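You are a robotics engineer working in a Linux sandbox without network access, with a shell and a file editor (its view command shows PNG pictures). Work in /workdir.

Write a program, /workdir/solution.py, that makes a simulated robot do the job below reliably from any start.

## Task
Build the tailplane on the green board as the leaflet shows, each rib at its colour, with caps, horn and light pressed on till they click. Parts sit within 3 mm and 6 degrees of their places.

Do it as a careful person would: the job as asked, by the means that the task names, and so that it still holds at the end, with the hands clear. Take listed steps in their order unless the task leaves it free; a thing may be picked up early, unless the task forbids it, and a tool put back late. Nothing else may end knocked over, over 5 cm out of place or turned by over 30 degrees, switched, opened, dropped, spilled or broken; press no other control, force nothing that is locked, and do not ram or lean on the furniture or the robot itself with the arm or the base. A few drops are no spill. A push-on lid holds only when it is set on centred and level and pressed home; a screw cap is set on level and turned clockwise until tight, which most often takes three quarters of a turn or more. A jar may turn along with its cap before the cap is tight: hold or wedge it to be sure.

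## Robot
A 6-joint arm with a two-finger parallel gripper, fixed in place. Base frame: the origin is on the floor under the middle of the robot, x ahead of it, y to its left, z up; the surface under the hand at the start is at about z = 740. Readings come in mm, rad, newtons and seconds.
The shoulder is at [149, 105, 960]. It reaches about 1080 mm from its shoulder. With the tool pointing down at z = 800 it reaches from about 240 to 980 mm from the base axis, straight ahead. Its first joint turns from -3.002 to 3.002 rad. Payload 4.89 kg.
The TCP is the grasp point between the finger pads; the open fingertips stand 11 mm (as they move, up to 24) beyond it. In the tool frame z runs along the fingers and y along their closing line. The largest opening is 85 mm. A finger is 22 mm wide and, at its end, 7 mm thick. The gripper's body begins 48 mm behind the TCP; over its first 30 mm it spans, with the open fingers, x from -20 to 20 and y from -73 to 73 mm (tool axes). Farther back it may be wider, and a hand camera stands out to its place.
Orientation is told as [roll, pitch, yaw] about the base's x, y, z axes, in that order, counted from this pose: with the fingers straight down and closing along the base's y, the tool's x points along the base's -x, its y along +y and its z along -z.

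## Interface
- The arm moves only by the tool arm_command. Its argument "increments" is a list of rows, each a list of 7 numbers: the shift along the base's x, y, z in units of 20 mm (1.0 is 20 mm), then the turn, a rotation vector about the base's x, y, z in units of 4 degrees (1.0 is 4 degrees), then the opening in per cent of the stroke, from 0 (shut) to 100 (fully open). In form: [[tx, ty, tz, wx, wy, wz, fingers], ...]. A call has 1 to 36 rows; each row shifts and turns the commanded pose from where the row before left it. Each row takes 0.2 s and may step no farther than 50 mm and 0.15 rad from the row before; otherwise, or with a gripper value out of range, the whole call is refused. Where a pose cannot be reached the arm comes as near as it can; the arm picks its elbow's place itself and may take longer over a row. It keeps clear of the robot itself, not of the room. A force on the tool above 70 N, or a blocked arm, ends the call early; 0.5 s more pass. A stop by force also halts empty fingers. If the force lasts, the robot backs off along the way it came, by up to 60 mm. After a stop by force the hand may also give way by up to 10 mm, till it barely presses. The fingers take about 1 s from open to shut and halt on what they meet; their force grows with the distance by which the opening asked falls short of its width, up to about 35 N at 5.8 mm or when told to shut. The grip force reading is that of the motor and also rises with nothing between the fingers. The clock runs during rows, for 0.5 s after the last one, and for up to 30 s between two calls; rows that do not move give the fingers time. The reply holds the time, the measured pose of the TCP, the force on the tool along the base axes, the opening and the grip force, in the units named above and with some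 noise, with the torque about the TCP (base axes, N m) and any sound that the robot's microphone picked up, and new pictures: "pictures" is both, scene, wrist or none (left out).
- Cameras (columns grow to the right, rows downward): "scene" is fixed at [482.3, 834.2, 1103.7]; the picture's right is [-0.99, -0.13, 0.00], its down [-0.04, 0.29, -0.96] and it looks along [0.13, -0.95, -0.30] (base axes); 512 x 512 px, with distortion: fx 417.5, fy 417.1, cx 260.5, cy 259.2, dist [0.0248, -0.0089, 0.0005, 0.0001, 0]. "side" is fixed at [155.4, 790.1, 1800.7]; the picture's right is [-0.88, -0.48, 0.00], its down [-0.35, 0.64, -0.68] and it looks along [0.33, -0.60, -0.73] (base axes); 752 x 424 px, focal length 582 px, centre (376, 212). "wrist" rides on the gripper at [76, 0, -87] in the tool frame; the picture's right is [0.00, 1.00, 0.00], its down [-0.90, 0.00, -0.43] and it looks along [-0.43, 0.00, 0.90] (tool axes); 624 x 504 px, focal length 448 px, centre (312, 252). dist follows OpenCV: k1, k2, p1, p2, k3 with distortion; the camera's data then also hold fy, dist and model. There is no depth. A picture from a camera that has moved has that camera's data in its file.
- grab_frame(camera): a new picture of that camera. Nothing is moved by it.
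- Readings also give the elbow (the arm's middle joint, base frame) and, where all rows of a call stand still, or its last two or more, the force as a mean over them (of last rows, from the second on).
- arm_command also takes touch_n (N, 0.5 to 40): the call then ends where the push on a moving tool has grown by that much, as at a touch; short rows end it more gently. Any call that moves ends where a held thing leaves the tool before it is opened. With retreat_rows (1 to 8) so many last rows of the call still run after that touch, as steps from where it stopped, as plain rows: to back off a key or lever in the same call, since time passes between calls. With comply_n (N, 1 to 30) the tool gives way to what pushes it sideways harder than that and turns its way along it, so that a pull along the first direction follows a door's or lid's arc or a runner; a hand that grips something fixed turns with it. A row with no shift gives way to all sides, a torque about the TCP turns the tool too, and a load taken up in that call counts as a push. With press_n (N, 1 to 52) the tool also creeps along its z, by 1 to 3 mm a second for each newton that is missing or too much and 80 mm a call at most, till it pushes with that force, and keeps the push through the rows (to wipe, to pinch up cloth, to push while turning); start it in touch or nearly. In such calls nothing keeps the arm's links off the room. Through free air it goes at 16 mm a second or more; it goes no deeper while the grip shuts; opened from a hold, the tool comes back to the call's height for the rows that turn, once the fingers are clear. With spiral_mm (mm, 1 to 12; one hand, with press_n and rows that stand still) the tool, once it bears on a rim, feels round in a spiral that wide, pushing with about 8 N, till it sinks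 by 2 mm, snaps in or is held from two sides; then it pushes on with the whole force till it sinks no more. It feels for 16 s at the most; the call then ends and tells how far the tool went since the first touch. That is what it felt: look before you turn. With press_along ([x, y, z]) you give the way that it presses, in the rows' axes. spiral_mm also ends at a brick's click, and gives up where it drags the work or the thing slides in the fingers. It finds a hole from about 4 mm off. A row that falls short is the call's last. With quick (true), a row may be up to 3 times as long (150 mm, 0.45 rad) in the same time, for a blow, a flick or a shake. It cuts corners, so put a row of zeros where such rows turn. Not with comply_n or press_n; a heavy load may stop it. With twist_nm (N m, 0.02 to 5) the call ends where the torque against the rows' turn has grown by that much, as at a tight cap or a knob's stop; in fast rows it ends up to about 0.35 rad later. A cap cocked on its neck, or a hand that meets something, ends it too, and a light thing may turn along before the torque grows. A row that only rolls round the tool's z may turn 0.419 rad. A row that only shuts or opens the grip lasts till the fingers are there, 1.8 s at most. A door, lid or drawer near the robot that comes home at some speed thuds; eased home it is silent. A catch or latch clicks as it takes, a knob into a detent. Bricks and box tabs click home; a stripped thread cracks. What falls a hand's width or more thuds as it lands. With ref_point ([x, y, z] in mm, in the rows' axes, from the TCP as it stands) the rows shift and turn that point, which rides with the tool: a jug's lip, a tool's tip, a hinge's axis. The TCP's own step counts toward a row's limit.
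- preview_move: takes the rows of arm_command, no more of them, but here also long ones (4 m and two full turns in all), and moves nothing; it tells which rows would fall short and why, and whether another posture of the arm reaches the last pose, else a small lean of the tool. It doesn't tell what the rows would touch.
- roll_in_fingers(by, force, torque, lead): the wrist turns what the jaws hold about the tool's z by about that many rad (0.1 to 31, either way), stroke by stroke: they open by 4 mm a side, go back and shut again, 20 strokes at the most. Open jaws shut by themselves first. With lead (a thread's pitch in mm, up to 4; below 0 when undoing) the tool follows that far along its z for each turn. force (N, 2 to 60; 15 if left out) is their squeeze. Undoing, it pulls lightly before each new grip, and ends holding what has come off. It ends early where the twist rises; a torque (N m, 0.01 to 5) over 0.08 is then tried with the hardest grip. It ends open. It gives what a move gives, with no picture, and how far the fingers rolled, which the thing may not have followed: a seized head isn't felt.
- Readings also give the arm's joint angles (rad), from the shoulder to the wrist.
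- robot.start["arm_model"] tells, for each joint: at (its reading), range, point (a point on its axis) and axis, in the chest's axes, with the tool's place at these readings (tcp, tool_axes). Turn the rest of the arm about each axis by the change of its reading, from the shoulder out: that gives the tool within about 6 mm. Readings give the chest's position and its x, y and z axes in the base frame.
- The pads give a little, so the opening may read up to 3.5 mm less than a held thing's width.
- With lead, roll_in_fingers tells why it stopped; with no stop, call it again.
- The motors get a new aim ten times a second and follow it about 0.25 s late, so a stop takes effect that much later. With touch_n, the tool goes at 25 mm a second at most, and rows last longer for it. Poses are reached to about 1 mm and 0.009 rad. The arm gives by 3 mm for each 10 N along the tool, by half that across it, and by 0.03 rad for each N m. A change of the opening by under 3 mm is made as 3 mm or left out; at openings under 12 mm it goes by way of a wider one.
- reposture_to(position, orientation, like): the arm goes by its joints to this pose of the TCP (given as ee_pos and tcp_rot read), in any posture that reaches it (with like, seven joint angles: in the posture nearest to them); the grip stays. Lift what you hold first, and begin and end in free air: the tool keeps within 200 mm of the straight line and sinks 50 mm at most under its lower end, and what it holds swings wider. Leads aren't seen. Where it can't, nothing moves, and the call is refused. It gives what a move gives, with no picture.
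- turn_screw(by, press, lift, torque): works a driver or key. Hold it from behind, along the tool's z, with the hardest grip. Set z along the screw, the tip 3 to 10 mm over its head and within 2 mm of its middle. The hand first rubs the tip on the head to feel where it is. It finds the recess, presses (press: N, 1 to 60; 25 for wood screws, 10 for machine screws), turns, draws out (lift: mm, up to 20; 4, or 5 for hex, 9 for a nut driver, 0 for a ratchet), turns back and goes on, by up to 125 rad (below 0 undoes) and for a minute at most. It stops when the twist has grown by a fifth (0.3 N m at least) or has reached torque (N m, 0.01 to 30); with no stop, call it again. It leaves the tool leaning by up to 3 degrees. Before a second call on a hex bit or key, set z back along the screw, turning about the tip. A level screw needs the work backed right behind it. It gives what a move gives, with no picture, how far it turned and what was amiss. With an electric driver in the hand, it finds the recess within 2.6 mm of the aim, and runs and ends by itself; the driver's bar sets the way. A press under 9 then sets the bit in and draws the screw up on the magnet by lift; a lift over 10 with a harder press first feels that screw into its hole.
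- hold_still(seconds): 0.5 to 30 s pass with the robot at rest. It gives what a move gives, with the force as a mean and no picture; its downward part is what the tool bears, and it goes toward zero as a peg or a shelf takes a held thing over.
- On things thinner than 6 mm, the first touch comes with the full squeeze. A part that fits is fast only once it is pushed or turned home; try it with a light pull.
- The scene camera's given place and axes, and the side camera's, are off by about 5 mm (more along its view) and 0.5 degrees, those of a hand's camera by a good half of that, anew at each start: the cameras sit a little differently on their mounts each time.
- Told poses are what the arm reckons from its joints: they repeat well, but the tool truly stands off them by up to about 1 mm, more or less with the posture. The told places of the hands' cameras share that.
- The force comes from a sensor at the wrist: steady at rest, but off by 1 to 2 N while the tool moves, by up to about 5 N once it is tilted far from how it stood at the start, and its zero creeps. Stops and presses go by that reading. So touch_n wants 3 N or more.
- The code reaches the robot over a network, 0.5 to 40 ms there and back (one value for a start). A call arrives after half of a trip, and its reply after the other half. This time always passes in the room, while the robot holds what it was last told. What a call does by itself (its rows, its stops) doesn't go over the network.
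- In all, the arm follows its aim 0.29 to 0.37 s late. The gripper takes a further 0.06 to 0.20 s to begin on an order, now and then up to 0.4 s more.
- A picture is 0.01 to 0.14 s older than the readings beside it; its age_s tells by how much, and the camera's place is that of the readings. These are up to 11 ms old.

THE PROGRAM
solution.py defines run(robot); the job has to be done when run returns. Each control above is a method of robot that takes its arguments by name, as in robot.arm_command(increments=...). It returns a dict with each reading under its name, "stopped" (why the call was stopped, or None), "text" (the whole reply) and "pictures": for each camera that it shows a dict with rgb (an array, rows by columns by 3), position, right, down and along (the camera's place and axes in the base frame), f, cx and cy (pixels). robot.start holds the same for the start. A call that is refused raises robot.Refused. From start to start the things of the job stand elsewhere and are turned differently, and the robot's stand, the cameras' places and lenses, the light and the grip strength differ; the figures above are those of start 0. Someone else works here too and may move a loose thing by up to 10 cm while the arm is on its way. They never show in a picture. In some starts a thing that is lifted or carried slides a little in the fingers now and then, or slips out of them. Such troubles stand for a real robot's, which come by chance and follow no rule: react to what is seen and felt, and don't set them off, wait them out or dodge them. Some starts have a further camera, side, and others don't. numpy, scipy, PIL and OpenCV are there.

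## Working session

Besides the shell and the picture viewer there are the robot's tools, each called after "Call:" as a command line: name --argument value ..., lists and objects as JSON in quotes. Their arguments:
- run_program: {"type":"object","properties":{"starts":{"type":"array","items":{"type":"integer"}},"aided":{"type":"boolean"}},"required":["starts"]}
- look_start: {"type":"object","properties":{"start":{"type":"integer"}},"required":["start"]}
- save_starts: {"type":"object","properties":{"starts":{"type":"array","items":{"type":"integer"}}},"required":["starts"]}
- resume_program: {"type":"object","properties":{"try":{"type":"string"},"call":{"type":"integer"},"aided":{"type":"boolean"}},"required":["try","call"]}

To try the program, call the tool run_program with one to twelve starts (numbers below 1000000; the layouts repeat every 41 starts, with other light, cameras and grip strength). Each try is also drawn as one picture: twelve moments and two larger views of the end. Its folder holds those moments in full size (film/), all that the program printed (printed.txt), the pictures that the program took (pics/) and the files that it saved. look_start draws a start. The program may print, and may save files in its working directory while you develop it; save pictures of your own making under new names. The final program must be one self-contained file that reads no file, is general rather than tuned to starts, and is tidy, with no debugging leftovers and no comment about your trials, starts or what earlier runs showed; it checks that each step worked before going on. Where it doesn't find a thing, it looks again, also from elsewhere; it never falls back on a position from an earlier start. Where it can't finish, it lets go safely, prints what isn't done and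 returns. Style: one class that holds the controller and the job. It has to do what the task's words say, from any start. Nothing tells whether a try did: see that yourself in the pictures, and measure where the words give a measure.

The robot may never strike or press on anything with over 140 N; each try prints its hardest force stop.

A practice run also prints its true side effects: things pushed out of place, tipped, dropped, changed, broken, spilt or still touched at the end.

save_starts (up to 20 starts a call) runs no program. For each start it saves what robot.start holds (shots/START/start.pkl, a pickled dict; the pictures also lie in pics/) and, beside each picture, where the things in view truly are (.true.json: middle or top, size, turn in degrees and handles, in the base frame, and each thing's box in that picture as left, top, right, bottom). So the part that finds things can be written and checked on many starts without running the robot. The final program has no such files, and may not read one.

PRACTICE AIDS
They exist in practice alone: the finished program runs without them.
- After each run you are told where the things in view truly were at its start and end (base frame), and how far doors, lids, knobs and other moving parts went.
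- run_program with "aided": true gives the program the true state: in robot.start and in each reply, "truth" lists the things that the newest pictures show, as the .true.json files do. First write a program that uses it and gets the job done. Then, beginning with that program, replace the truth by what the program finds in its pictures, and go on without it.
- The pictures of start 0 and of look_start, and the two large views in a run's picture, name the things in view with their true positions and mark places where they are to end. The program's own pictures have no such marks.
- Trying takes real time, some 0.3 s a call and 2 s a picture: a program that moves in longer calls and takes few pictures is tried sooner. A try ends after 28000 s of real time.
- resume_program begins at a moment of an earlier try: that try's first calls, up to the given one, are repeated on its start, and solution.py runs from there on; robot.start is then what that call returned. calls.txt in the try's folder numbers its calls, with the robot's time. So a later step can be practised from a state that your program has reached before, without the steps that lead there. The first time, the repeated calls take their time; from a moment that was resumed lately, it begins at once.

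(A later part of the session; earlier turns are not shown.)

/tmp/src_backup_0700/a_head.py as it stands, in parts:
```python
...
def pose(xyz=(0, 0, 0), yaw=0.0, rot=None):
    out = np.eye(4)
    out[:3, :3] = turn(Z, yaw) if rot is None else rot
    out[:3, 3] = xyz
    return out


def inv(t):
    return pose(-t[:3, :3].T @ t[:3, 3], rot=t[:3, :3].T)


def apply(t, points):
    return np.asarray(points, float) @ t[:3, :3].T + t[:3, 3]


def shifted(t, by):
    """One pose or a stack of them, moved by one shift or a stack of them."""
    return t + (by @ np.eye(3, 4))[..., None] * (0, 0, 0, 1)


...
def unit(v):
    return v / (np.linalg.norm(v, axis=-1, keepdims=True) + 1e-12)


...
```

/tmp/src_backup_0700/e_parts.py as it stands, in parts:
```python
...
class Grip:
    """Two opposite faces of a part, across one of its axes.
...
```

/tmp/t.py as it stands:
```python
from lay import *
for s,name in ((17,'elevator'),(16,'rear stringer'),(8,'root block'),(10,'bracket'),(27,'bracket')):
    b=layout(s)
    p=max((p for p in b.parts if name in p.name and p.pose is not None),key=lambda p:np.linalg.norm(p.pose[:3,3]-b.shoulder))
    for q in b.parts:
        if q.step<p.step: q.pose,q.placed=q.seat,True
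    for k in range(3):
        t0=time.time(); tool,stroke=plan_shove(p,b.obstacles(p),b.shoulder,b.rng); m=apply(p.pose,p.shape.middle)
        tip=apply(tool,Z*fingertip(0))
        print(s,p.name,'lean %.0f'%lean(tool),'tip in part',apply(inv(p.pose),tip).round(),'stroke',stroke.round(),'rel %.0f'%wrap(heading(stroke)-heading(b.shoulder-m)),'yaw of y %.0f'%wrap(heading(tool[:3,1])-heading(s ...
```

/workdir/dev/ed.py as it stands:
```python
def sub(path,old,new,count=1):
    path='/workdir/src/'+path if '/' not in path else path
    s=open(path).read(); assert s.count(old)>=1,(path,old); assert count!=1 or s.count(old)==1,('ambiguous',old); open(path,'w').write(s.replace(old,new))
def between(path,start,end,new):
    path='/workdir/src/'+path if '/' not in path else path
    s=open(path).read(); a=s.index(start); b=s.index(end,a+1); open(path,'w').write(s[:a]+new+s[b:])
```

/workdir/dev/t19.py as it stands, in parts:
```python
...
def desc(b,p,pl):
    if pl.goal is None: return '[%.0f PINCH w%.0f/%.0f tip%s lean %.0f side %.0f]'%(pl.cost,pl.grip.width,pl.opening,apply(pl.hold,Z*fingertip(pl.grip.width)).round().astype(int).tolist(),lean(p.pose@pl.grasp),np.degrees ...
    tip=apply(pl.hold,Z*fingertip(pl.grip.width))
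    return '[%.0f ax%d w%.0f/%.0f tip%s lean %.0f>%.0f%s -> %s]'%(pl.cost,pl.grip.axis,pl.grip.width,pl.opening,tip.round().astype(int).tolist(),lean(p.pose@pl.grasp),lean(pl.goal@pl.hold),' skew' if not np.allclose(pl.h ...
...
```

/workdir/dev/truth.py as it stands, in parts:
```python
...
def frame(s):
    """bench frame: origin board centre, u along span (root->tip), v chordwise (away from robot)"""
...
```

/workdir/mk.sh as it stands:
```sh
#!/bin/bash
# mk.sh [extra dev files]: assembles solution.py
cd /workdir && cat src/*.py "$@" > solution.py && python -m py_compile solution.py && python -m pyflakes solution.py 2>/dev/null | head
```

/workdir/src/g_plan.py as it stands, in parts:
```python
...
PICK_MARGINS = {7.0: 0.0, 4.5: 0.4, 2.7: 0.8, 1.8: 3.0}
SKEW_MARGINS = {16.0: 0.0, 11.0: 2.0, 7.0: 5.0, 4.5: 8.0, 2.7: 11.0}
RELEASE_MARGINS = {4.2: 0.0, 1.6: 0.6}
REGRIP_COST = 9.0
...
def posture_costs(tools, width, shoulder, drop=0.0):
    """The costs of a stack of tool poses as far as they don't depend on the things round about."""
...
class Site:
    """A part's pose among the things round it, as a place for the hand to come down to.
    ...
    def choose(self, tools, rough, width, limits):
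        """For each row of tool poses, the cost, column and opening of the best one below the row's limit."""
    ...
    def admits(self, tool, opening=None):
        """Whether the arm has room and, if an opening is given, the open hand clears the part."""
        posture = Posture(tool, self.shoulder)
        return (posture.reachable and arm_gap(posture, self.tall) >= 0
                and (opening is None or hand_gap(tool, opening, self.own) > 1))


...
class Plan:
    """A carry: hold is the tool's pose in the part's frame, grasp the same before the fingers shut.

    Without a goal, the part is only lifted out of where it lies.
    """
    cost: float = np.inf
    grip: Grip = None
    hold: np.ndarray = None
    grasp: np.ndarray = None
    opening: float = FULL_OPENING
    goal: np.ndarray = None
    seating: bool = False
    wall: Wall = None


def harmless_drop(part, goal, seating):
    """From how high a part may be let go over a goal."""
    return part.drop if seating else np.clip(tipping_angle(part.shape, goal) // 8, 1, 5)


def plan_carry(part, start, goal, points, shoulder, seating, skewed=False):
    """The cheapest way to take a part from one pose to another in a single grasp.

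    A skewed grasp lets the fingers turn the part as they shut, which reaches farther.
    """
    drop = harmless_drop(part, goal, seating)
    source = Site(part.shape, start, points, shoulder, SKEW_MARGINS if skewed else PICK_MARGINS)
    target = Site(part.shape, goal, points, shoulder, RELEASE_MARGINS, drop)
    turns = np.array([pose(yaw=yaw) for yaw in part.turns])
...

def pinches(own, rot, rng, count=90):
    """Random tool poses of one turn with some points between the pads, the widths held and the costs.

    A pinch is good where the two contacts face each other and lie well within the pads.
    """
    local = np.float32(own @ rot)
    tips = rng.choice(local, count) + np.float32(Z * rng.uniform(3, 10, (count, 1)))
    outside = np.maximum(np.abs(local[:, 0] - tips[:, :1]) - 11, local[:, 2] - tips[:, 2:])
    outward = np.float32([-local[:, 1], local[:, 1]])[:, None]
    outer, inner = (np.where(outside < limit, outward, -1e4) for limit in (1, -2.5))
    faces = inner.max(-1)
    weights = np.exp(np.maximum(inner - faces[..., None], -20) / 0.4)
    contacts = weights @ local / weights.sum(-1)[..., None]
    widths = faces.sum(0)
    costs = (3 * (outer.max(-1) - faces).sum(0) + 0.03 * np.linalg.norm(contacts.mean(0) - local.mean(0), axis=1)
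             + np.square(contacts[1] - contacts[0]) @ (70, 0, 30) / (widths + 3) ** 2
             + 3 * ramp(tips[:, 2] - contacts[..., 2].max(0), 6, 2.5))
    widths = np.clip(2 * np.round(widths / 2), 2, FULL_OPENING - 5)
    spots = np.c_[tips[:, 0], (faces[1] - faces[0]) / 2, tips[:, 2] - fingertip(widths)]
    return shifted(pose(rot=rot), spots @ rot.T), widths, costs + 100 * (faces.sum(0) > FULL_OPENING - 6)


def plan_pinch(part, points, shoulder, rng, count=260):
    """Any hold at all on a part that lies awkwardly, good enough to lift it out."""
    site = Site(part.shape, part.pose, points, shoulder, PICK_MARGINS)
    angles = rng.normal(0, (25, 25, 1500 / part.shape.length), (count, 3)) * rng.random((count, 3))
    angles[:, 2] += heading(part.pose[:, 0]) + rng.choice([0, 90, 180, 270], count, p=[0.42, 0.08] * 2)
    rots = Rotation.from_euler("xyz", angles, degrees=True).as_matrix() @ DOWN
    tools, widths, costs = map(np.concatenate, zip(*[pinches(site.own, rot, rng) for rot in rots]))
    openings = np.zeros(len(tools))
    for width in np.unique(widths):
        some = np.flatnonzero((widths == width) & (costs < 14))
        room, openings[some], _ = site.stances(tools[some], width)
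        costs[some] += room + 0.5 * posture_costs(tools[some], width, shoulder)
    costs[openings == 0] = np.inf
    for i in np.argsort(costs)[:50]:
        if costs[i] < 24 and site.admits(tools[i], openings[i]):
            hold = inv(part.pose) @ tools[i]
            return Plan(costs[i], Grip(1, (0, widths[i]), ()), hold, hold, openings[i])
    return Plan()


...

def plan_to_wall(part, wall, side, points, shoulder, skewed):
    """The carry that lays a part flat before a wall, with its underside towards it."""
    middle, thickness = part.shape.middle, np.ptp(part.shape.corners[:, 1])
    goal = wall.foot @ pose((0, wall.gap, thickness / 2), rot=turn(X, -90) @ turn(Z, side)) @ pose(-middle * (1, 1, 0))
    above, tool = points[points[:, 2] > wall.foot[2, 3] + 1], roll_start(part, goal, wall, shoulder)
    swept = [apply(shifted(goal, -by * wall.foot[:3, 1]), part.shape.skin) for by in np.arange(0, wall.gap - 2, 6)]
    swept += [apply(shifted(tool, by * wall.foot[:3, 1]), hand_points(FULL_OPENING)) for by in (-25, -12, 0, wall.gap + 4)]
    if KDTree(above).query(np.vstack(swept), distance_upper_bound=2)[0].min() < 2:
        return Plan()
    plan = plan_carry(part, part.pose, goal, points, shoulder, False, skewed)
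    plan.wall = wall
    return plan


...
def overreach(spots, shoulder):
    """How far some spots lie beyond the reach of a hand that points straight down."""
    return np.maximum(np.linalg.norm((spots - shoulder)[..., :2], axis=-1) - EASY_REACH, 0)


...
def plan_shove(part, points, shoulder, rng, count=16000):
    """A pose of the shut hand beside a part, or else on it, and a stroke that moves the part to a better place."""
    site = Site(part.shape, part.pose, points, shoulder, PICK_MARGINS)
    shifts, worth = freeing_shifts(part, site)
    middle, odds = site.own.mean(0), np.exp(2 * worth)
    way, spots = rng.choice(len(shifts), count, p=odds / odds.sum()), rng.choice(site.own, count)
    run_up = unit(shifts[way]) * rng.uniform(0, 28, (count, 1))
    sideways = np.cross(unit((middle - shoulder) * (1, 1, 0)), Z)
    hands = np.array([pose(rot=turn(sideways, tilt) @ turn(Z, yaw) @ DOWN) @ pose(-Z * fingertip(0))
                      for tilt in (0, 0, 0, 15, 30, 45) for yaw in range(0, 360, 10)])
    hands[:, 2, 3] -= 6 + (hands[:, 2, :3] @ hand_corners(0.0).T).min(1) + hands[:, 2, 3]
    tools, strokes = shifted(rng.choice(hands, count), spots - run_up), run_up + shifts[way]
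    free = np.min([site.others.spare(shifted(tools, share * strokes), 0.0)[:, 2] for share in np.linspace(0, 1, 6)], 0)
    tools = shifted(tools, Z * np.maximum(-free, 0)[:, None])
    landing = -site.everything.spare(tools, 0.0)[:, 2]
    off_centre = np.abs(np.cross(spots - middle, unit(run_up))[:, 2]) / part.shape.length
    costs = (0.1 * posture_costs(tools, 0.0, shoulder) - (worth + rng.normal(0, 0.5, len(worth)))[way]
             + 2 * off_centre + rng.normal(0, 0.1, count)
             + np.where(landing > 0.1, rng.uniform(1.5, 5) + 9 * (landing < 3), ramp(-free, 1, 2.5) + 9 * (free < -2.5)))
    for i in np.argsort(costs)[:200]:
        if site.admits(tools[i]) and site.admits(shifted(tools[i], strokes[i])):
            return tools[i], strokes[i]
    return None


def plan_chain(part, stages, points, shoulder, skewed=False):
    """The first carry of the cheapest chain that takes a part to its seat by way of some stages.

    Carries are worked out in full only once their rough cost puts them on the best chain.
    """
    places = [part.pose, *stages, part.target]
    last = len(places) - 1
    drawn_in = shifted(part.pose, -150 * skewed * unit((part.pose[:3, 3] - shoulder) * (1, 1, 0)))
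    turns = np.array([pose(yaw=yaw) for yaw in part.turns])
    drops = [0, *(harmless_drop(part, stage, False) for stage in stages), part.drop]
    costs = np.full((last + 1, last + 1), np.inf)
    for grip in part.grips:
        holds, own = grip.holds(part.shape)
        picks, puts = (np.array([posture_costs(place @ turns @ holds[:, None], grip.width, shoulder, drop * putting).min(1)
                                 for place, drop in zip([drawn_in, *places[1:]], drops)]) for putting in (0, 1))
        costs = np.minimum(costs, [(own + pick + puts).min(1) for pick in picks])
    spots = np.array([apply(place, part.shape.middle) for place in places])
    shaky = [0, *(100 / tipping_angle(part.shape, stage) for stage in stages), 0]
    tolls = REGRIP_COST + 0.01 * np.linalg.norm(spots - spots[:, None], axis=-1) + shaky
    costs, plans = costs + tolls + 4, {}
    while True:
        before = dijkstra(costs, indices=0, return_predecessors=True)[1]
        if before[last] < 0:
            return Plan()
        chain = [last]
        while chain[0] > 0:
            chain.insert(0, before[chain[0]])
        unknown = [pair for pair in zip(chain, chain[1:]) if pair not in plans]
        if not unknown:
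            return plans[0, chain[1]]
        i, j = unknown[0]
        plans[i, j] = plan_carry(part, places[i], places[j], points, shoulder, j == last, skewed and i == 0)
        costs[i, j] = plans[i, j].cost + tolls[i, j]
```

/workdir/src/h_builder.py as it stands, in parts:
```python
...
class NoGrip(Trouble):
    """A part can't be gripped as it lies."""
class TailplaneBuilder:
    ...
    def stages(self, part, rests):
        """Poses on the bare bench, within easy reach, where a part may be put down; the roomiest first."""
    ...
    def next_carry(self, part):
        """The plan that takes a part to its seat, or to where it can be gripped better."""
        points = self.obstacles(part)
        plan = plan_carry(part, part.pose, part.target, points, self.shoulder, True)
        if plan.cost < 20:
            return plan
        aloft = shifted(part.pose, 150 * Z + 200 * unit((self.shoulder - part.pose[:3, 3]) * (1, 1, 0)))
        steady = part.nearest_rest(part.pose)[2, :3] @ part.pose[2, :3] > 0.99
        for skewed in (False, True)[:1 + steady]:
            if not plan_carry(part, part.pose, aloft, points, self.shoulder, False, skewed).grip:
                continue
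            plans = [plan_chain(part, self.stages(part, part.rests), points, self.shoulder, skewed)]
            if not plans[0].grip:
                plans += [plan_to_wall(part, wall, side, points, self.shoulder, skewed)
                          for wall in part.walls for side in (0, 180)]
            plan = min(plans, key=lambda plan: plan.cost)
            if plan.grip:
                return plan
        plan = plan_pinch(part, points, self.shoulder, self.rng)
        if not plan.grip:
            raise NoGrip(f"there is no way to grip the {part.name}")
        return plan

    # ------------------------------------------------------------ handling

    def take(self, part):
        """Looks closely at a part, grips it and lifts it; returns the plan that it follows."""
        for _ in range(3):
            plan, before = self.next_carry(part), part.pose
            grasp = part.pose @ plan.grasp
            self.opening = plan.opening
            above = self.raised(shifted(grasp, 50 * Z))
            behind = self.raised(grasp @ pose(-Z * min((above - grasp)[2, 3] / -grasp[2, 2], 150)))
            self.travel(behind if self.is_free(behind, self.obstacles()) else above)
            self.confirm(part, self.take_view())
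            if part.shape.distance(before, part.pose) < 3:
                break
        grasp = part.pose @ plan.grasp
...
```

```bash
cd /workdir/dev; cp -r /tmp/src_backup_0700 /workdir/dev/src_with_skew; cat > /tmp/e.py <<'E'
from ed import *
sub('g_plan.py','''             + 2 * off_centre + rng.normal(0, 0.1, count)
''','''             + 2 * off_centre + 0.04 * spots[:, 2] + rng.normal(0, 0.1, count)
''')
sub('g_plan.py','SKEW_MARGINS = {16.0: 0.0, 11.0: 2.0, 7.0: 5.0, 4.5: 8.0, 2.7: 11.0}\n','')
sub('g_plan.py','''    """A carry: hold is the tool's pose in the part's frame, grasp the same before the fingers shut.

    Without a goal, the part is only lifted out of where it lies.
    """''','''    """A carry: hold is the tool's pose in the part's frame.  Without a goal, the part is only lifted out."""''')
sub('g_plan.py','    grasp: np.ndarray = None\n','')
between('g_plan.py','def plan_carry','def pinches','''def plan_carry(part, start, goal, points, shoulder, seating):
    """The cheapest way to take a part from one pose to another in a single grasp."""
    drop = harmless_drop(part, goal, seating)
    source = Site(part.shape, start, points, shoulder, PICK_MARGINS)
    target = Site(part.shape, goal, points, shoulder, RELEASE_MARGINS, drop)
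    turns = np.array([pose(yaw=yaw) for yaw in part.turns])
    best = Plan(60.0)
    for grip in part.grips:
        holds, costs = grip.holds(part.shape)
        places = goal @ turns @ holds[:, None]
        place_costs = posture_costs(places, grip.width, shoulder, drop) + 22 * seating * (1 + places[..., 2, 2])
        useful = costs + place_costs.min(1) < best.cost
        holds, costs, places, place_costs = (a[useful] for a in (holds, costs, places, place_costs))
        picks = start @ turns @ holds[:, None]
        pick_costs = posture_costs(picks, grip.width, shoulder)
        bounds = costs + pick_costs.min(1) + place_costs.min(1)
        order = np.argsort(bounds)
        for batch in np.array_split(order, len(order) * len(turns) // 240 + 1):
            if not len(batch) or bounds[batch[0]] > best.cost - 0.2:
                break
            left = best.cost - costs[batch]
            place, placed, _ = target.choose(places[batch], place_costs[batch], grip.width,
                                             left - pick_costs[batch].min(1))
            pick, picked, opening = source.choose(picks[batch], pick_costs[batch], grip.width, left - place)
            totals = costs[batch] + place + pick
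            for k in np.argsort(totals):
                if totals[k] >= best.cost:
                    break
                i, spin = batch[k], turns[picked[k]]
                if source.admits(picks[i, picked[k]], opening[k]) and target.admits(places[i, placed[k]]):
                    best = Plan(totals[k], grip, spin @ holds[i], opening[k], goal @ turns[placed[k]] @ inv(spin), seating)
    return best if best.grip else Plan()


''')
sub('g_plan.py','''            hold = inv(part.pose) @ tools[i]
            return Plan(costs[i], Grip(1, (0, widths[i]), ()), hold, hold, openings[i])''','''            return Plan(costs[i], Grip(1, (0, widths[i]), ()), inv(part.pose) @ tools[i], openings[i])''')
sub('g_plan.py','def plan_to_wall(part, wall, side, points, shoulder, skewed):','def plan_to_wall(part, wall, side, points, shoulder):')
sub('g_plan.py','shoulder, False, skewed)\n    plan.wall','shoulder, False)\n    plan.wall')
sub('g_plan.py','def plan_chain(part, stages, points, shoulder, skewed=False):','def plan_chain(part, stages, points, shoulder):')
sub('g_plan.py','    drawn_in = shifted(part.pose, -150 * skewed * unit((part.pose[:3, 3] - shoulder) * (1, 1, 0)))\n','')
sub('g_plan.py','zip([drawn_in, *places[1:]], drops)','zip(places, drops)')
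sub('g_plan.py','j == last, skewed and i == 0)','j == last)')
between('h_builder.py','        steady = part.nearest_rest','    # ------------------------------------------------------------ handling','''        if plan_carry(part, part.pose, aloft, points, self.shoulder, False).grip:
            plans = [plan_chain(part, self.stages(part, part.rests), points, self.shoulder)]
            if not plans[0].grip:
                plans += [plan_to_wall(part, wall, side, points, self.shoulder) for wall in part.walls for side in (0, 180)]
            plan = min(plans, key=lambda plan: plan.cost)
        if not plan.grip and not overreach(apply(part.pose, part.shape.middle), self.shoulder):
            plan = plan_pinch(part, points, self.shoulder, self.rng)
        if not plan.grip:
            raise NoGrip(f"there is no way to grip the {part.name}")
        return plan

''')
sub('h_builder.py','part.pose @ plan.grasp','part.pose @ plan.hold',2)
sub('/workdir/dev/dbg.py','p.grasp','p.hold',3)
sub('/workdir/dev/t19.py','pl.grasp','pl.hold',3)
E
PYTHONPATH=.:$PYTHONPATH python /tmp/e.py; grep -n "nearest_rest\|grasp\b" ../src/*.py | cut -c1-170;  PYTHONPATH=.:$PYTHONPATH python /tmp/t.py; python lay.py 8 10 16 17 27
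```

```text
../src/e_parts.py:113:    def nearest_rest(self, place):
../src/f_find.py:310:    up = part.nearest_rest(place)[2, :3]
../src/g_plan.py:1:# ---------------------------------------------------------------- planning a grasp
../src/g_plan.py:129:    """The cheapest way to take a part from one pose to another in a single grasp."""
../src/h_builder.py:451:            grasp = part.pose @ plan.hold
../src/h_builder.py:453:            above = self.raised(shifted(grasp, 50 * Z))
../src/h_builder.py:454:            behind = self.raised(grasp @ pose(-Z * min((above - grasp)[2, 3] / -grasp[2, 2], 150)))
../src/h_builder.py:459:        grasp = part.pose @ plan.hold
../src/h_builder.py:460:        ready, deepest = stand_off(grasp), grasp @ pose(Z * plan.grip.sink)
../src/h_builder.py:463:        if self.follow([ready, deepest, deepest], step=5, touch_n=7) and self.tool[2, 3] > grasp[2, 3] + 1.5:
../src/h_builder.py:466:        error = untwist(inv(self.tool) @ grasp)
17 elevator lean 15 tip in part [-24.  15.   4.] stroke [  30. -130.    0.] rel 52 yaw of y -43 9s
17 elevator lean 45 tip in part [-29. -41.  15.] stroke [ -17. -137.    0.] rel 32 yaw of y -145 9s
17 elevator lean 45 tip in part [-30. -44.  15.] stroke [ -34. -110.    0.] rel 22 yaw of y 36 9s
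16 rear stringer lean 30 tip in part [-20. -32.  11.] stroke [-115.  -75.    0.] rel -16 yaw of y -64 3s
16 rear stringer lean 30 tip in part [  2. -20.  11.] stroke [-100.  -93.    0.] rel -6 yaw of y -92 3s
16 rear stringer lean 30 tip in part [-23. -20.  11.] stroke [ -39. -128.    0.] rel 24 yaw of y -122 3s
8 root block lean 45 tip in part [ 31. -32.  36.] stroke [ 77. -99.   0.] rel 24 yaw of y -56 9s
8 root block lean 45 tip in part [ 32. -33.  32.] stroke [  56. -105.    0.] rel 14 yaw of y 103 9s
8 root block lean 45 tip in part [ 24. -32.  31.] stroke [  55. -103.    0.] rel 14 yaw of y -93 9s
10 tip bracket lean 30 tip in part [-31.  -7.  13.] stroke [  44. -121.    0.] rel -4 yaw of y -23 9s
10 tip bracket lean 30 tip in part [-22.  -2.  18.] stroke [  46. -128.    0.] rel -4 yaw of y -44 9s
10 tip bracket lean 30 tip in part [-25.  -1.  18.] stroke [  46. -127.    0.] rel -4 yaw of y -63 8s
27 tip bracket lean 45 tip in part [-66.   9.  18.] stroke [   2. -132.    0.] rel -10 yaw of y 9 9s
27 tip bracket lean 45 tip in part [-72.  11.  14.] stroke [   2. -131.    0.] rel -10 yaw of y -171 9s
27 tip bracket lean 45 tip in part [-84.  -6.  10.] stroke [ 36. -94.   0.] rel 10 yaw of y -141 9s
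8 | root block d1018 NOWAY | elevator d1033 [19 w48/62 lean 30>30 -> SEAT]
10 | tip bracket d1023 NOWAY
16 | tip block d977 [4 w51/65 lean 10>10 -> | root bracket d953 [6 w18/32 lean 10>10 -> | rear stringer d1011 NOWAY
17 | tip block d981 [5 w51/65 lean 20>20 -> | root bracket d942 [6 w32/46 lean 10>10 -> SEAT] | elevator d991 NOWAY | front stringer d970 [8 w10/15 lean 0>0 -> SEAT]
27 | tip bracket d998 NOWAY
```

```bash
cd /workdir; sed -i 's/^# -* planning a grasp/# ---------------------------------------------------------------- planning a grasp/' src/g_plan.py; ./mk.sh dev/dbg.py
```

```text
(no output)
```

Call:
run_program --starts '[8,10,16,17,27,22]'

```text
start 8: the program ran to its end; ended at 3521 s after 1222 calls; force stops 0; side effects: none; picture: runs/026_start8/film.png
truly, at the start (base frame, mm): main spar middle [645.0, -100.0, 758.0], turned -90.0 degrees; hinge spar middle [606.0, 117.0, 754.0], turned -91.0 degrees; red rib middle [726.0, 254.0, 761.0], turned -90.0 degrees; yellow rib middle [724.0, 143.0, 761.0], turned -90.0 degrees; green rib middle [721.0, 328.0, 761.0], turned -90.0 degrees; blue rib middle [719.0, 217.0, 761.0], turned -90.0 degrees; black rib middle [716.0, 291.0, 761.0], turned -90.0 degrees; white rib middle [714.0, 180.0, 761.0], turned -90.0 degrees; root block middle [1048.0, 246.0, 757.0], turned 28.0 degrees; tip block middle [886.0, 325.0, 760.0], turned 79.0 degrees; hinge bracket middle [915.0, 217.0, 754.0], turned 58.0 degrees; hinge bracket middle [868.0, 148.0, 754.0], turned -83.0 degrees; elevator middle [933.0, -553.0, 746.0], turned 174.0 degrees; stringer middle [847.0, -345.0, 745.0], turned 3.0 degrees; stringer middle [850.0, -395.0, 745.0], turned -2.0 degrees; leading edge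 rod middle [840.0, -431.0, 750.0], turned 0.0 degrees
truly, at the end (base frame, mm): main spar middle [890.0, -100.0, 766.0], turned -90.0 degrees; hinge spar middle [820.0, -100.0, 766.0], turned -90.0 degrees; red rib middle [882.0, 27.0, 775.0], turned -90.0 degrees; yellow rib middle [879.0, -24.0, 775.0], turned -90.0 degrees; green rib middle [877.0, -75.0, 775.0], turned -90.0 degrees; blue rib middle [874.0, -125.0, 775.0], turned -90.0 degrees; black rib middle [872.0, -176.0, 775.0], turned -90.0 degrees; white rib middle [869.0, -228.0, 775.0], turned -90.0 degrees; root block middle [883.0, 51.0, 775.0], turned -90.0 degrees; tip block middle [868.0, -267.0, 778.0], turned -90.0 degrees; hinge bracket middle [794.0, -202.0, 776.0], turned -92.0 degrees; hinge bracket middle [793.0, 1.0, 776.0], turned -90.0 degrees; elevator middle [716.0, -98.0, 756.0], turned -88.0 degrees; stringer middle [847.0, -345.0, 745.0], turned 3.0 degrees; stringer middle [850.0, -395.0, 745.0], turned -2.0 degrees; leading edge rod middle [840.0, -431.0, 750.0], turned 0.0 degrees
Trouble: the elevator does not go in.
Trouble: the fingers missed the elevator.
Stopped: step 6 of the leaflet could not be finished.
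Not in place: elevator, root cap, tip cap, front stringer, rear stringer, leading edge rod, light, horn.

start 10: the program ran to its end; ended at 1215 s after 563 calls; force stops 0; side effects: none; picture: runs/026_start10/film.png
truly, at the start (base frame, mm): main spar middle [545.0, 150.0, 758.0], turned -90.0 degrees; hinge spar middle [589.0, 150.0, 758.0], turned -90.0 degrees; red rib middle [626.0, 504.0, 761.0], turned -90.0 degrees; yellow rib middle [624.0, 393.0, 761.0], turned -90.0 degrees; green rib middle [621.0, 578.0, 761.0], turned -90.0 degrees; blue rib middle [619.0, 467.0, 761.0], turned -90.0 degrees; black rib middle [616.0, 541.0, 761.0], turned -90.0 degrees; white rib middle [614.0, 430.0, 761.0], turned -90.0 degrees; root block middle [816.0, 390.0, 757.0], turned -84.0 degrees; tip block middle [823.0, 521.0, 760.0], turned -90.0 degrees; hinge bracket middle [916.0, 235.0, 754.0], turned 171.0 degrees; hinge bracket middle [993.0, 420.0, 754.0], turned -60.0 degrees; elevator middle [859.0, -338.0, 746.0], turned -10.0 degrees; stringer middle [746.0, -94.0, 745.0], turned 3.0 degrees; stringer middle [766.0, -132.0, 745.0], turned 1.0 degrees; leading edge rod middle [775.0, -199.0, 748.0], turned -8.0 degrees
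truly, at the end (base frame, mm): main spar middle [790.0, 150.0, 766.0], turned -90.0 degrees; hinge spar middle [720.0, 150.0, 766.0], turned -90.0 degrees; red rib middle [782.0, 277.0, 775.0], turned -90.0 degrees; yellow rib middle [779.0, 226.0, 775.0], turned -90.0 degrees; green rib middle [777.0, 175.0, 775.0], turned -90.0 degrees; blue rib middle [774.0, 124.0, 775.0], turned -90.0 degrees; black rib middle [771.0, 73.0, 775.0], turned -90.0 degrees; white rib middle [769.0, 22.0, 775.0], turned -90.0 degrees; root block middle [783.0, 301.0, 775.0], turned -90.0 degrees; tip block middle [767.0, -17.0, 778.0], turned -90.0 degrees; hinge bracket middle [693.0, 48.0, 776.0], turned -90.0 degrees; hinge bracket middle [693.0, 252.0, 776.0], turned -90.0 degrees; elevator middle [665.0, 150.0, 774.0], turned -90.0 degrees; stringer middle [720.0, 150.0, 788.0], turned -90.0 degrees; stringer middle [790.0, 149.0, 787.0], turned 90.0 degrees; leading edge rod middle [840.0, 148.0, 772.0], turned 84.0 degrees
Trouble: the yellow rib slipped out of the fingers.
Trouble: the blue rib slipped out of the fingers.
The tailplane is built.

start 16: the program ran to its end; ended at 1962 s after 802 calls; force stops 0; side effects: none; picture: runs/026_start16/film.png
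truly, at the start (base frame, mm): main spar middle [595.0, -150.0, 758.0], turned -90.0 degrees; hinge spar middle [639.0, -150.0, 758.0], turned -90.0 degrees; red rib middle [676.0, 204.0, 761.0], turned -90.0 degrees; yellow rib middle [674.0, 93.0, 761.0], turned -90.0 degrees; green rib middle [671.0, 278.0, 761.0], turned -90.0 degrees; blue rib middle [669.0, 167.0, 761.0], turned -90.0 degrees; black rib middle [666.0, 241.0, 761.0], turned -90.0 degrees; white rib middle [664.0, 130.0, 761.0], turned -90.0 degrees; root block middle [922.0, 179.0, 757.0], turned -84.0 degrees; tip block middle [1006.0, 244.0, 760.0], turned -86.0 degrees; hinge bracket middle [1012.0, 35.0, 754.0], turned 48.0 degrees; hinge bracket middle [909.0, 90.0, 754.0], turned -99.0 degrees; elevator middle [783.0, -539.0, 746.0], turned -1.0 degrees; stringer middle [756.0, -380.0, 745.0], turned -7.0 degrees; stringer middle [823.0, -663.0, 745.0], turned 23.0 degrees; leading edge rod middle [775.0, -454.0, 746.0], turned 3.0 degrees
truly, at the end (base frame, mm): main spar middle [840.0, -150.0, 766.0], turned -90.0 degrees; hinge spar middle [770.0, -150.0, 766.0], turned -90.0 degrees; red rib middle [832.0, -22.0, 775.0], turned -90.0 degrees; yellow rib middle [829.0, -73.0, 775.0], turned -90.0 degrees; green rib middle [826.0, -124.0, 775.0], turned -90.0 degrees; blue rib middle [824.0, -175.0, 775.0], turned -90.0 degrees; black rib middle [821.0, -226.0, 775.0], turned -90.0 degrees; white rib middle [819.0, -278.0, 775.0], turned -90.0 degrees; root block middle [833.0, 1.0, 775.0], turned -90.0 degrees; tip block middle [818.0, -317.0, 778.0], turned -90.0 degrees; hinge bracket middle [743.0, -48.0, 776.0], turned -90.0 degrees; hinge bracket middle [744.0, -252.0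, 776.0], turned -90.0 degrees; elevator middle [716.0, -150.0, 774.0], turned -90.0 degrees; stringer middle [756.0, -380.0, 745.0], turned -7.0 degrees; stringer middle [823.0, -663.0, 745.0], turned 23.0 degrees; leading edge rod middle [775.0, -454.0, 746.0], turned 3.0 degrees
Trouble: the tip cap has not clicked.
Trouble: the fingers missed the tip cap.
Trouble: the tip cap is nowhere to be seen.
Trouble: the tip cap is nowhere to be seen.
Trouble: the tip cap is nowhere to be seen.
Trouble: the tip cap is nowhere to be seen.
Trouble: the tip cap is nowhere to be seen.
Trouble: the tip cap is nowhere to be seen.
Trouble: the tip cap is nowhere to be seen.
Trouble: the tip cap is nowhere to be seen.
Trouble: the tip cap is nowhere to be seen.
Trouble: the tip cap is nowhere to be seen.
Trouble: the tip cap is nowhere to be seen.
Trouble: the tip cap is nowhere to be seen.
Trouble: the tip cap is nowhere to be seen.
Trouble: the tip cap is nowhere to be seen.
Trouble: the tip cap is nowhere to be seen.
Trouble: the tip cap is nowhere to be seen.
Stopped: step 7 of the leaflet could not be finished.
Not in place: tip cap, front stringer, rear stringer, leading edge rod, light, horn.

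start 17: the program ran to its end; ended at 2046 s after 796 calls; force stops 0; side effects: none; picture: runs/026_start17/film.png
truly, at the start (base frame, mm): main spar middle [645.0, -150.0, 758.0], turned -90.0 degrees; hinge spar middle [689.0, -150.0, 758.0], turned -90.0 degrees; red rib middle [726.0, 204.0, 761.0], turned -90.0 degrees; yellow rib middle [724.0, 93.0, 761.0], turned -90.0 degrees; green rib middle [721.0, 278.0, 761.0], turned -90.0 degrees; blue rib middle [719.0, 167.0, 761.0], turned -90.0 degrees; black rib middle [716.0, 241.0, 761.0], turned -90.0 degrees; white rib middle [714.0, 130.0, 761.0], turned -90.0 degrees; root block middle [921.0, 187.0, 757.0], turned -96.0 degrees; tip block middle [1007.0, 256.0, 760.0], turned 82.0 degrees; hinge bracket middle [997.0, -101.0, 754.0], turned 8.0 degrees; hinge bracket middle [897.0, 83.0, 754.0], turned 63.0 degrees; elevator middle [828.0, -627.0, 746.0], turned 23.0 degrees; stringer middle [941.0, -407.0, 745.0], turned -2.0 degrees; stringer middle [888.0, -374.0, 745.0], turned 0.0 degrees; leading edge rod middle [815.0, -517.0, 746.0], turned -1.0 degrees
truly, at the end (base frame, mm): main spar middle [890.0, -150.0, 766.0], turned -90.0 degrees; hinge spar middle [820.0, -150.0, 766.0], turned -90.0 degrees; red rib middle [882.0, -23.0, 775.0], turned -90.0 degrees; yellow rib middle [879.0, -74.0, 775.0], turned -90.0 degrees; green rib middle [876.0, -125.0, 775.0], turned -90.0 degrees; blue rib middle [874.0, -176.0, 775.0], turned -90.0 degrees; black rib middle [871.0, -226.0, 775.0], turned -90.0 degrees; white rib middle [869.0, -278.0, 775.0], turned -90.0 degrees; root block middle [883.0, 1.0, 775.0], turned -90.0 degrees; tip block middle [868.0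, -317.0, 778.0], turned -90.0 degrees; hinge bracket middle [794.0, -48.0, 776.0], turned -90.0 degrees; hinge bracket middle [794.0, -252.0, 776.0], turned -90.0 degrees; elevator middle [767.0, -150.0, 774.0], turned -90.0 degrees; stringer middle [941.0, -407.0, 745.0], turned -2.0 degrees; stringer middle [888.0, -374.0, 745.0], turned 0.0 degrees; leading edge rod middle [814.0, -502.0, 746.0], turned 0.0 degrees
Trouble: the tip cap is not where it was.
Trouble: the tip cap is nowhere to be seen.
Trouble: the tip cap is nowhere to be seen.
Trouble: the tip cap is nowhere to be seen.
Trouble: the tip cap is nowhere to be seen.
Trouble: the tip cap is nowhere to be seen.
Trouble: the tip cap is nowhere to be seen.
Trouble: the tip cap is nowhere to be seen.
Trouble: the tip cap is nowhere to be seen.
Trouble: the tip cap is nowhere to be seen.
Trouble: the tip cap is nowhere to be seen.
Trouble: the tip cap is nowhere to be seen.
Trouble: the tip cap is nowhere to be seen.
Trouble: the tip cap is nowhere to be seen.
Trouble: the tip cap is nowhere to be seen.
Trouble: the tip cap is nowhere to be seen.
Trouble: the tip cap is nowhere to be seen.
Trouble: the tip cap is nowhere to be seen.
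Stopped: step 7 of the leaflet could not be finished.
Not in place: tip cap, front stringer, rear stringer, leading edge rod, light, horn.

start 27: the program ran to its end; ended at 2043 s after 861 calls; force stops 0; side effects: none; picture: runs/026_start27/film.png
truly, at the start (base frame, mm): main spar middle [595.0, -50.0, 758.0], turned -90.0 degrees; hinge spar middle [639.0, -50.0, 758.0], turned -90.0 degrees; red rib middle [676.0, 304.0, 761.0], turned -90.0 degrees; yellow rib middle [674.0, 193.0, 761.0], turned -90.0 degrees; green rib middle [671.0, 378.0, 761.0], turned -90.0 degrees; blue rib middle [669.0, 267.0, 761.0], turned -90.0 degrees; black rib middle [666.0, 341.0, 761.0], turned -90.0 degrees; white rib middle [664.0, 230.0, 761.0], turned -90.0 degrees; root block middle [943.0, 273.0, 757.0], turned -86.0 degrees; tip block middle [911.0, 364.0, 760.0], turned 74.0 degrees; hinge bracket middle [819.0, 186.0, 754.0], turned -127.0 degrees; hinge bracket middle [1040.0, 186.0, 754.0], turned 121.0 degrees; elevator middle [782.0, -475.0, 746.0], turned -2.0 degrees; stringer middle [828.0, -273.0, 745.0], turned -1.0 degrees; stringer middle [769.0, -331.0, 745.0], turned 1.0 degrees; leading edge rod middle [806.0, -382.0, 750.0], turned 0.0 degrees
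truly, at the end (base frame, mm): main spar middle [840.0, -50.0, 766.0], turned -90.0 degrees; hinge spar middle [770.0, -50.0, 766.0], turned -90.0 degrees; red rib middle [831.0, 77.0, 775.0], turned -90.0 degrees; yellow rib middle [829.0, 27.0, 775.0], turned -90.0 degrees; green rib middle [826.0, -25.0, 775.0], turned -90.0 degrees; blue rib middle [824.0, -75.0, 775.0], turned -90.0 degrees; black rib middle [821.0, -126.0, 775.0], turned -90.0 degrees; white rib middle [819.0, -177.0, 775.0], turned -90.0 degrees; root block middle [832.0, 101.0, 775.0], turned -90.0 degrees; tip block middle [818.0, -217.0, 778.0], turned -90.0 degrees; hinge bracket middle [743.0, 51.0, 776.0], turned -89.0 degrees; hinge bracket middle [744.0, -153.0, 776.0], turned -89.0 degrees; elevator middle [716.0, -52.0, 774.0], turned -90.0 degrees; stringer middle [828.0, -273.0, 745.0], turned -1.0 degrees; stringer middle [769.0, -331.0, 745.0], turned 1.0 degrees; leading edge rod middle [806.0, -382.0, 750.0], turned 0.0 degrees
Trouble: the tip cap has not clicked.
Trouble: the tip cap has not clicked.
Trouble: the tip cap is not where it was.
Trouble: the tip cap is nowhere to be seen.
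Trouble: the tip cap is nowhere to be seen.
Trouble: the tip cap is nowhere to be seen.
Trouble: the tip cap is nowhere to be seen.
Trouble: the tip cap is nowhere to be seen.
Trouble: the tip cap is nowhere to be seen.
Trouble: the tip cap is nowhere to be seen.
Trouble: the tip cap is nowhere to be seen.
Trouble: the tip cap is nowhere to be seen.
Trouble: the tip cap is nowhere to be seen.
Trouble: the tip cap is nowhere to be seen.
Trouble: the tip cap is nowhere to be seen.
Trouble: the tip cap is nowhere to be seen.
Trouble: the tip cap is nowhere to be seen.
Trouble: the tip cap is nowhere to be seen.
Stopped: step 7 of the leaflet could not be finished.
Not in place: tip cap, front stringer, rear stringer, leading edge rod, light, horn.

start 22: the program ran to its end; ended at 1022 s after 493 calls; force stops 0; side effects: none; picture: runs/026_start22/film.png
truly, at the start (base frame, mm): main spar middle [595.0, -50.0, 758.0], turned -90.0 degrees; hinge spar middle [639.0, -50.0, 758.0], turned -90.0 degrees; red rib middle [676.0, 304.0, 761.0], turned -90.0 degrees; yellow rib middle [674.0, 193.0, 761.0], turned -90.0 degrees; green rib middle [671.0, 378.0, 761.0], turned -90.0 degrees; blue rib middle [669.0, 267.0, 761.0], turned -90.0 degrees; black rib middle [666.0, 341.0, 761.0], turned -90.0 degrees; white rib middle [664.0, 230.0, 761.0], turned -90.0 degrees; root block middle [865.0, 304.0, 757.0], turned -92.0 degrees; tip block middle [973.0, 368.0, 760.0], turned -99.0 degrees; hinge bracket middle [840.0, 209.0, 754.0], turned 65.0 degrees; hinge bracket middle [1063.0, 218.0, 754.0], turned 78.0 degrees; elevator middle [880.0, -532.0, 746.0], turned 165.0 degrees; stringer middle [803.0, -290.0, 745.0], turned -9.0 degrees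; stringer middle [788.0, -342.0, 745.0], turned 1.0 degrees; leading edge rod middle [790.0, -381.0, 750.0], turned 0.0 degrees
truly, at the end (base frame, mm): main spar middle [840.0, -50.0, 766.0], turned -90.0 degrees; hinge spar middle [770.0, -50.0, 766.0], turned -90.0 degrees; red rib middle [832.0, 78.0, 775.0], turned -90.0 degrees; yellow rib middle [829.0, 26.0, 775.0], turned -90.0 degrees; green rib middle [827.0, -24.0, 775.0], turned -90.0 degrees; blue rib middle [824.0, -75.0, 775.0], turned -90.0 degrees; black rib middle [822.0, -126.0, 775.0], turned -90.0 degrees; white rib middle [819.0, -177.0, 775.0], turned -90.0 degrees; root block middle [833.0, 101.0, 775.0], turned -90.0 degrees; tip block middle [818.0, -216.0, 778.0], turned -90.0 degrees; hinge bracket middle [744.0, 52.0, 776.0], turned -90.0 degrees; hinge bracket middle [744.0, -152.0, 776.0], turned -90.0 degrees; elevator middle [717.0, -50.0, 774.0], turned -90.0 degrees; stringer middle [841.0, -50.0, 787.0], turned 90.0 degrees; stringer middle [771.0, -50.0, 788.0], turned 90.0 degrees; leading edge rod middle [890.0, -51.0, 772.0], turned -96.0 degrees
The tailplane is built.
```

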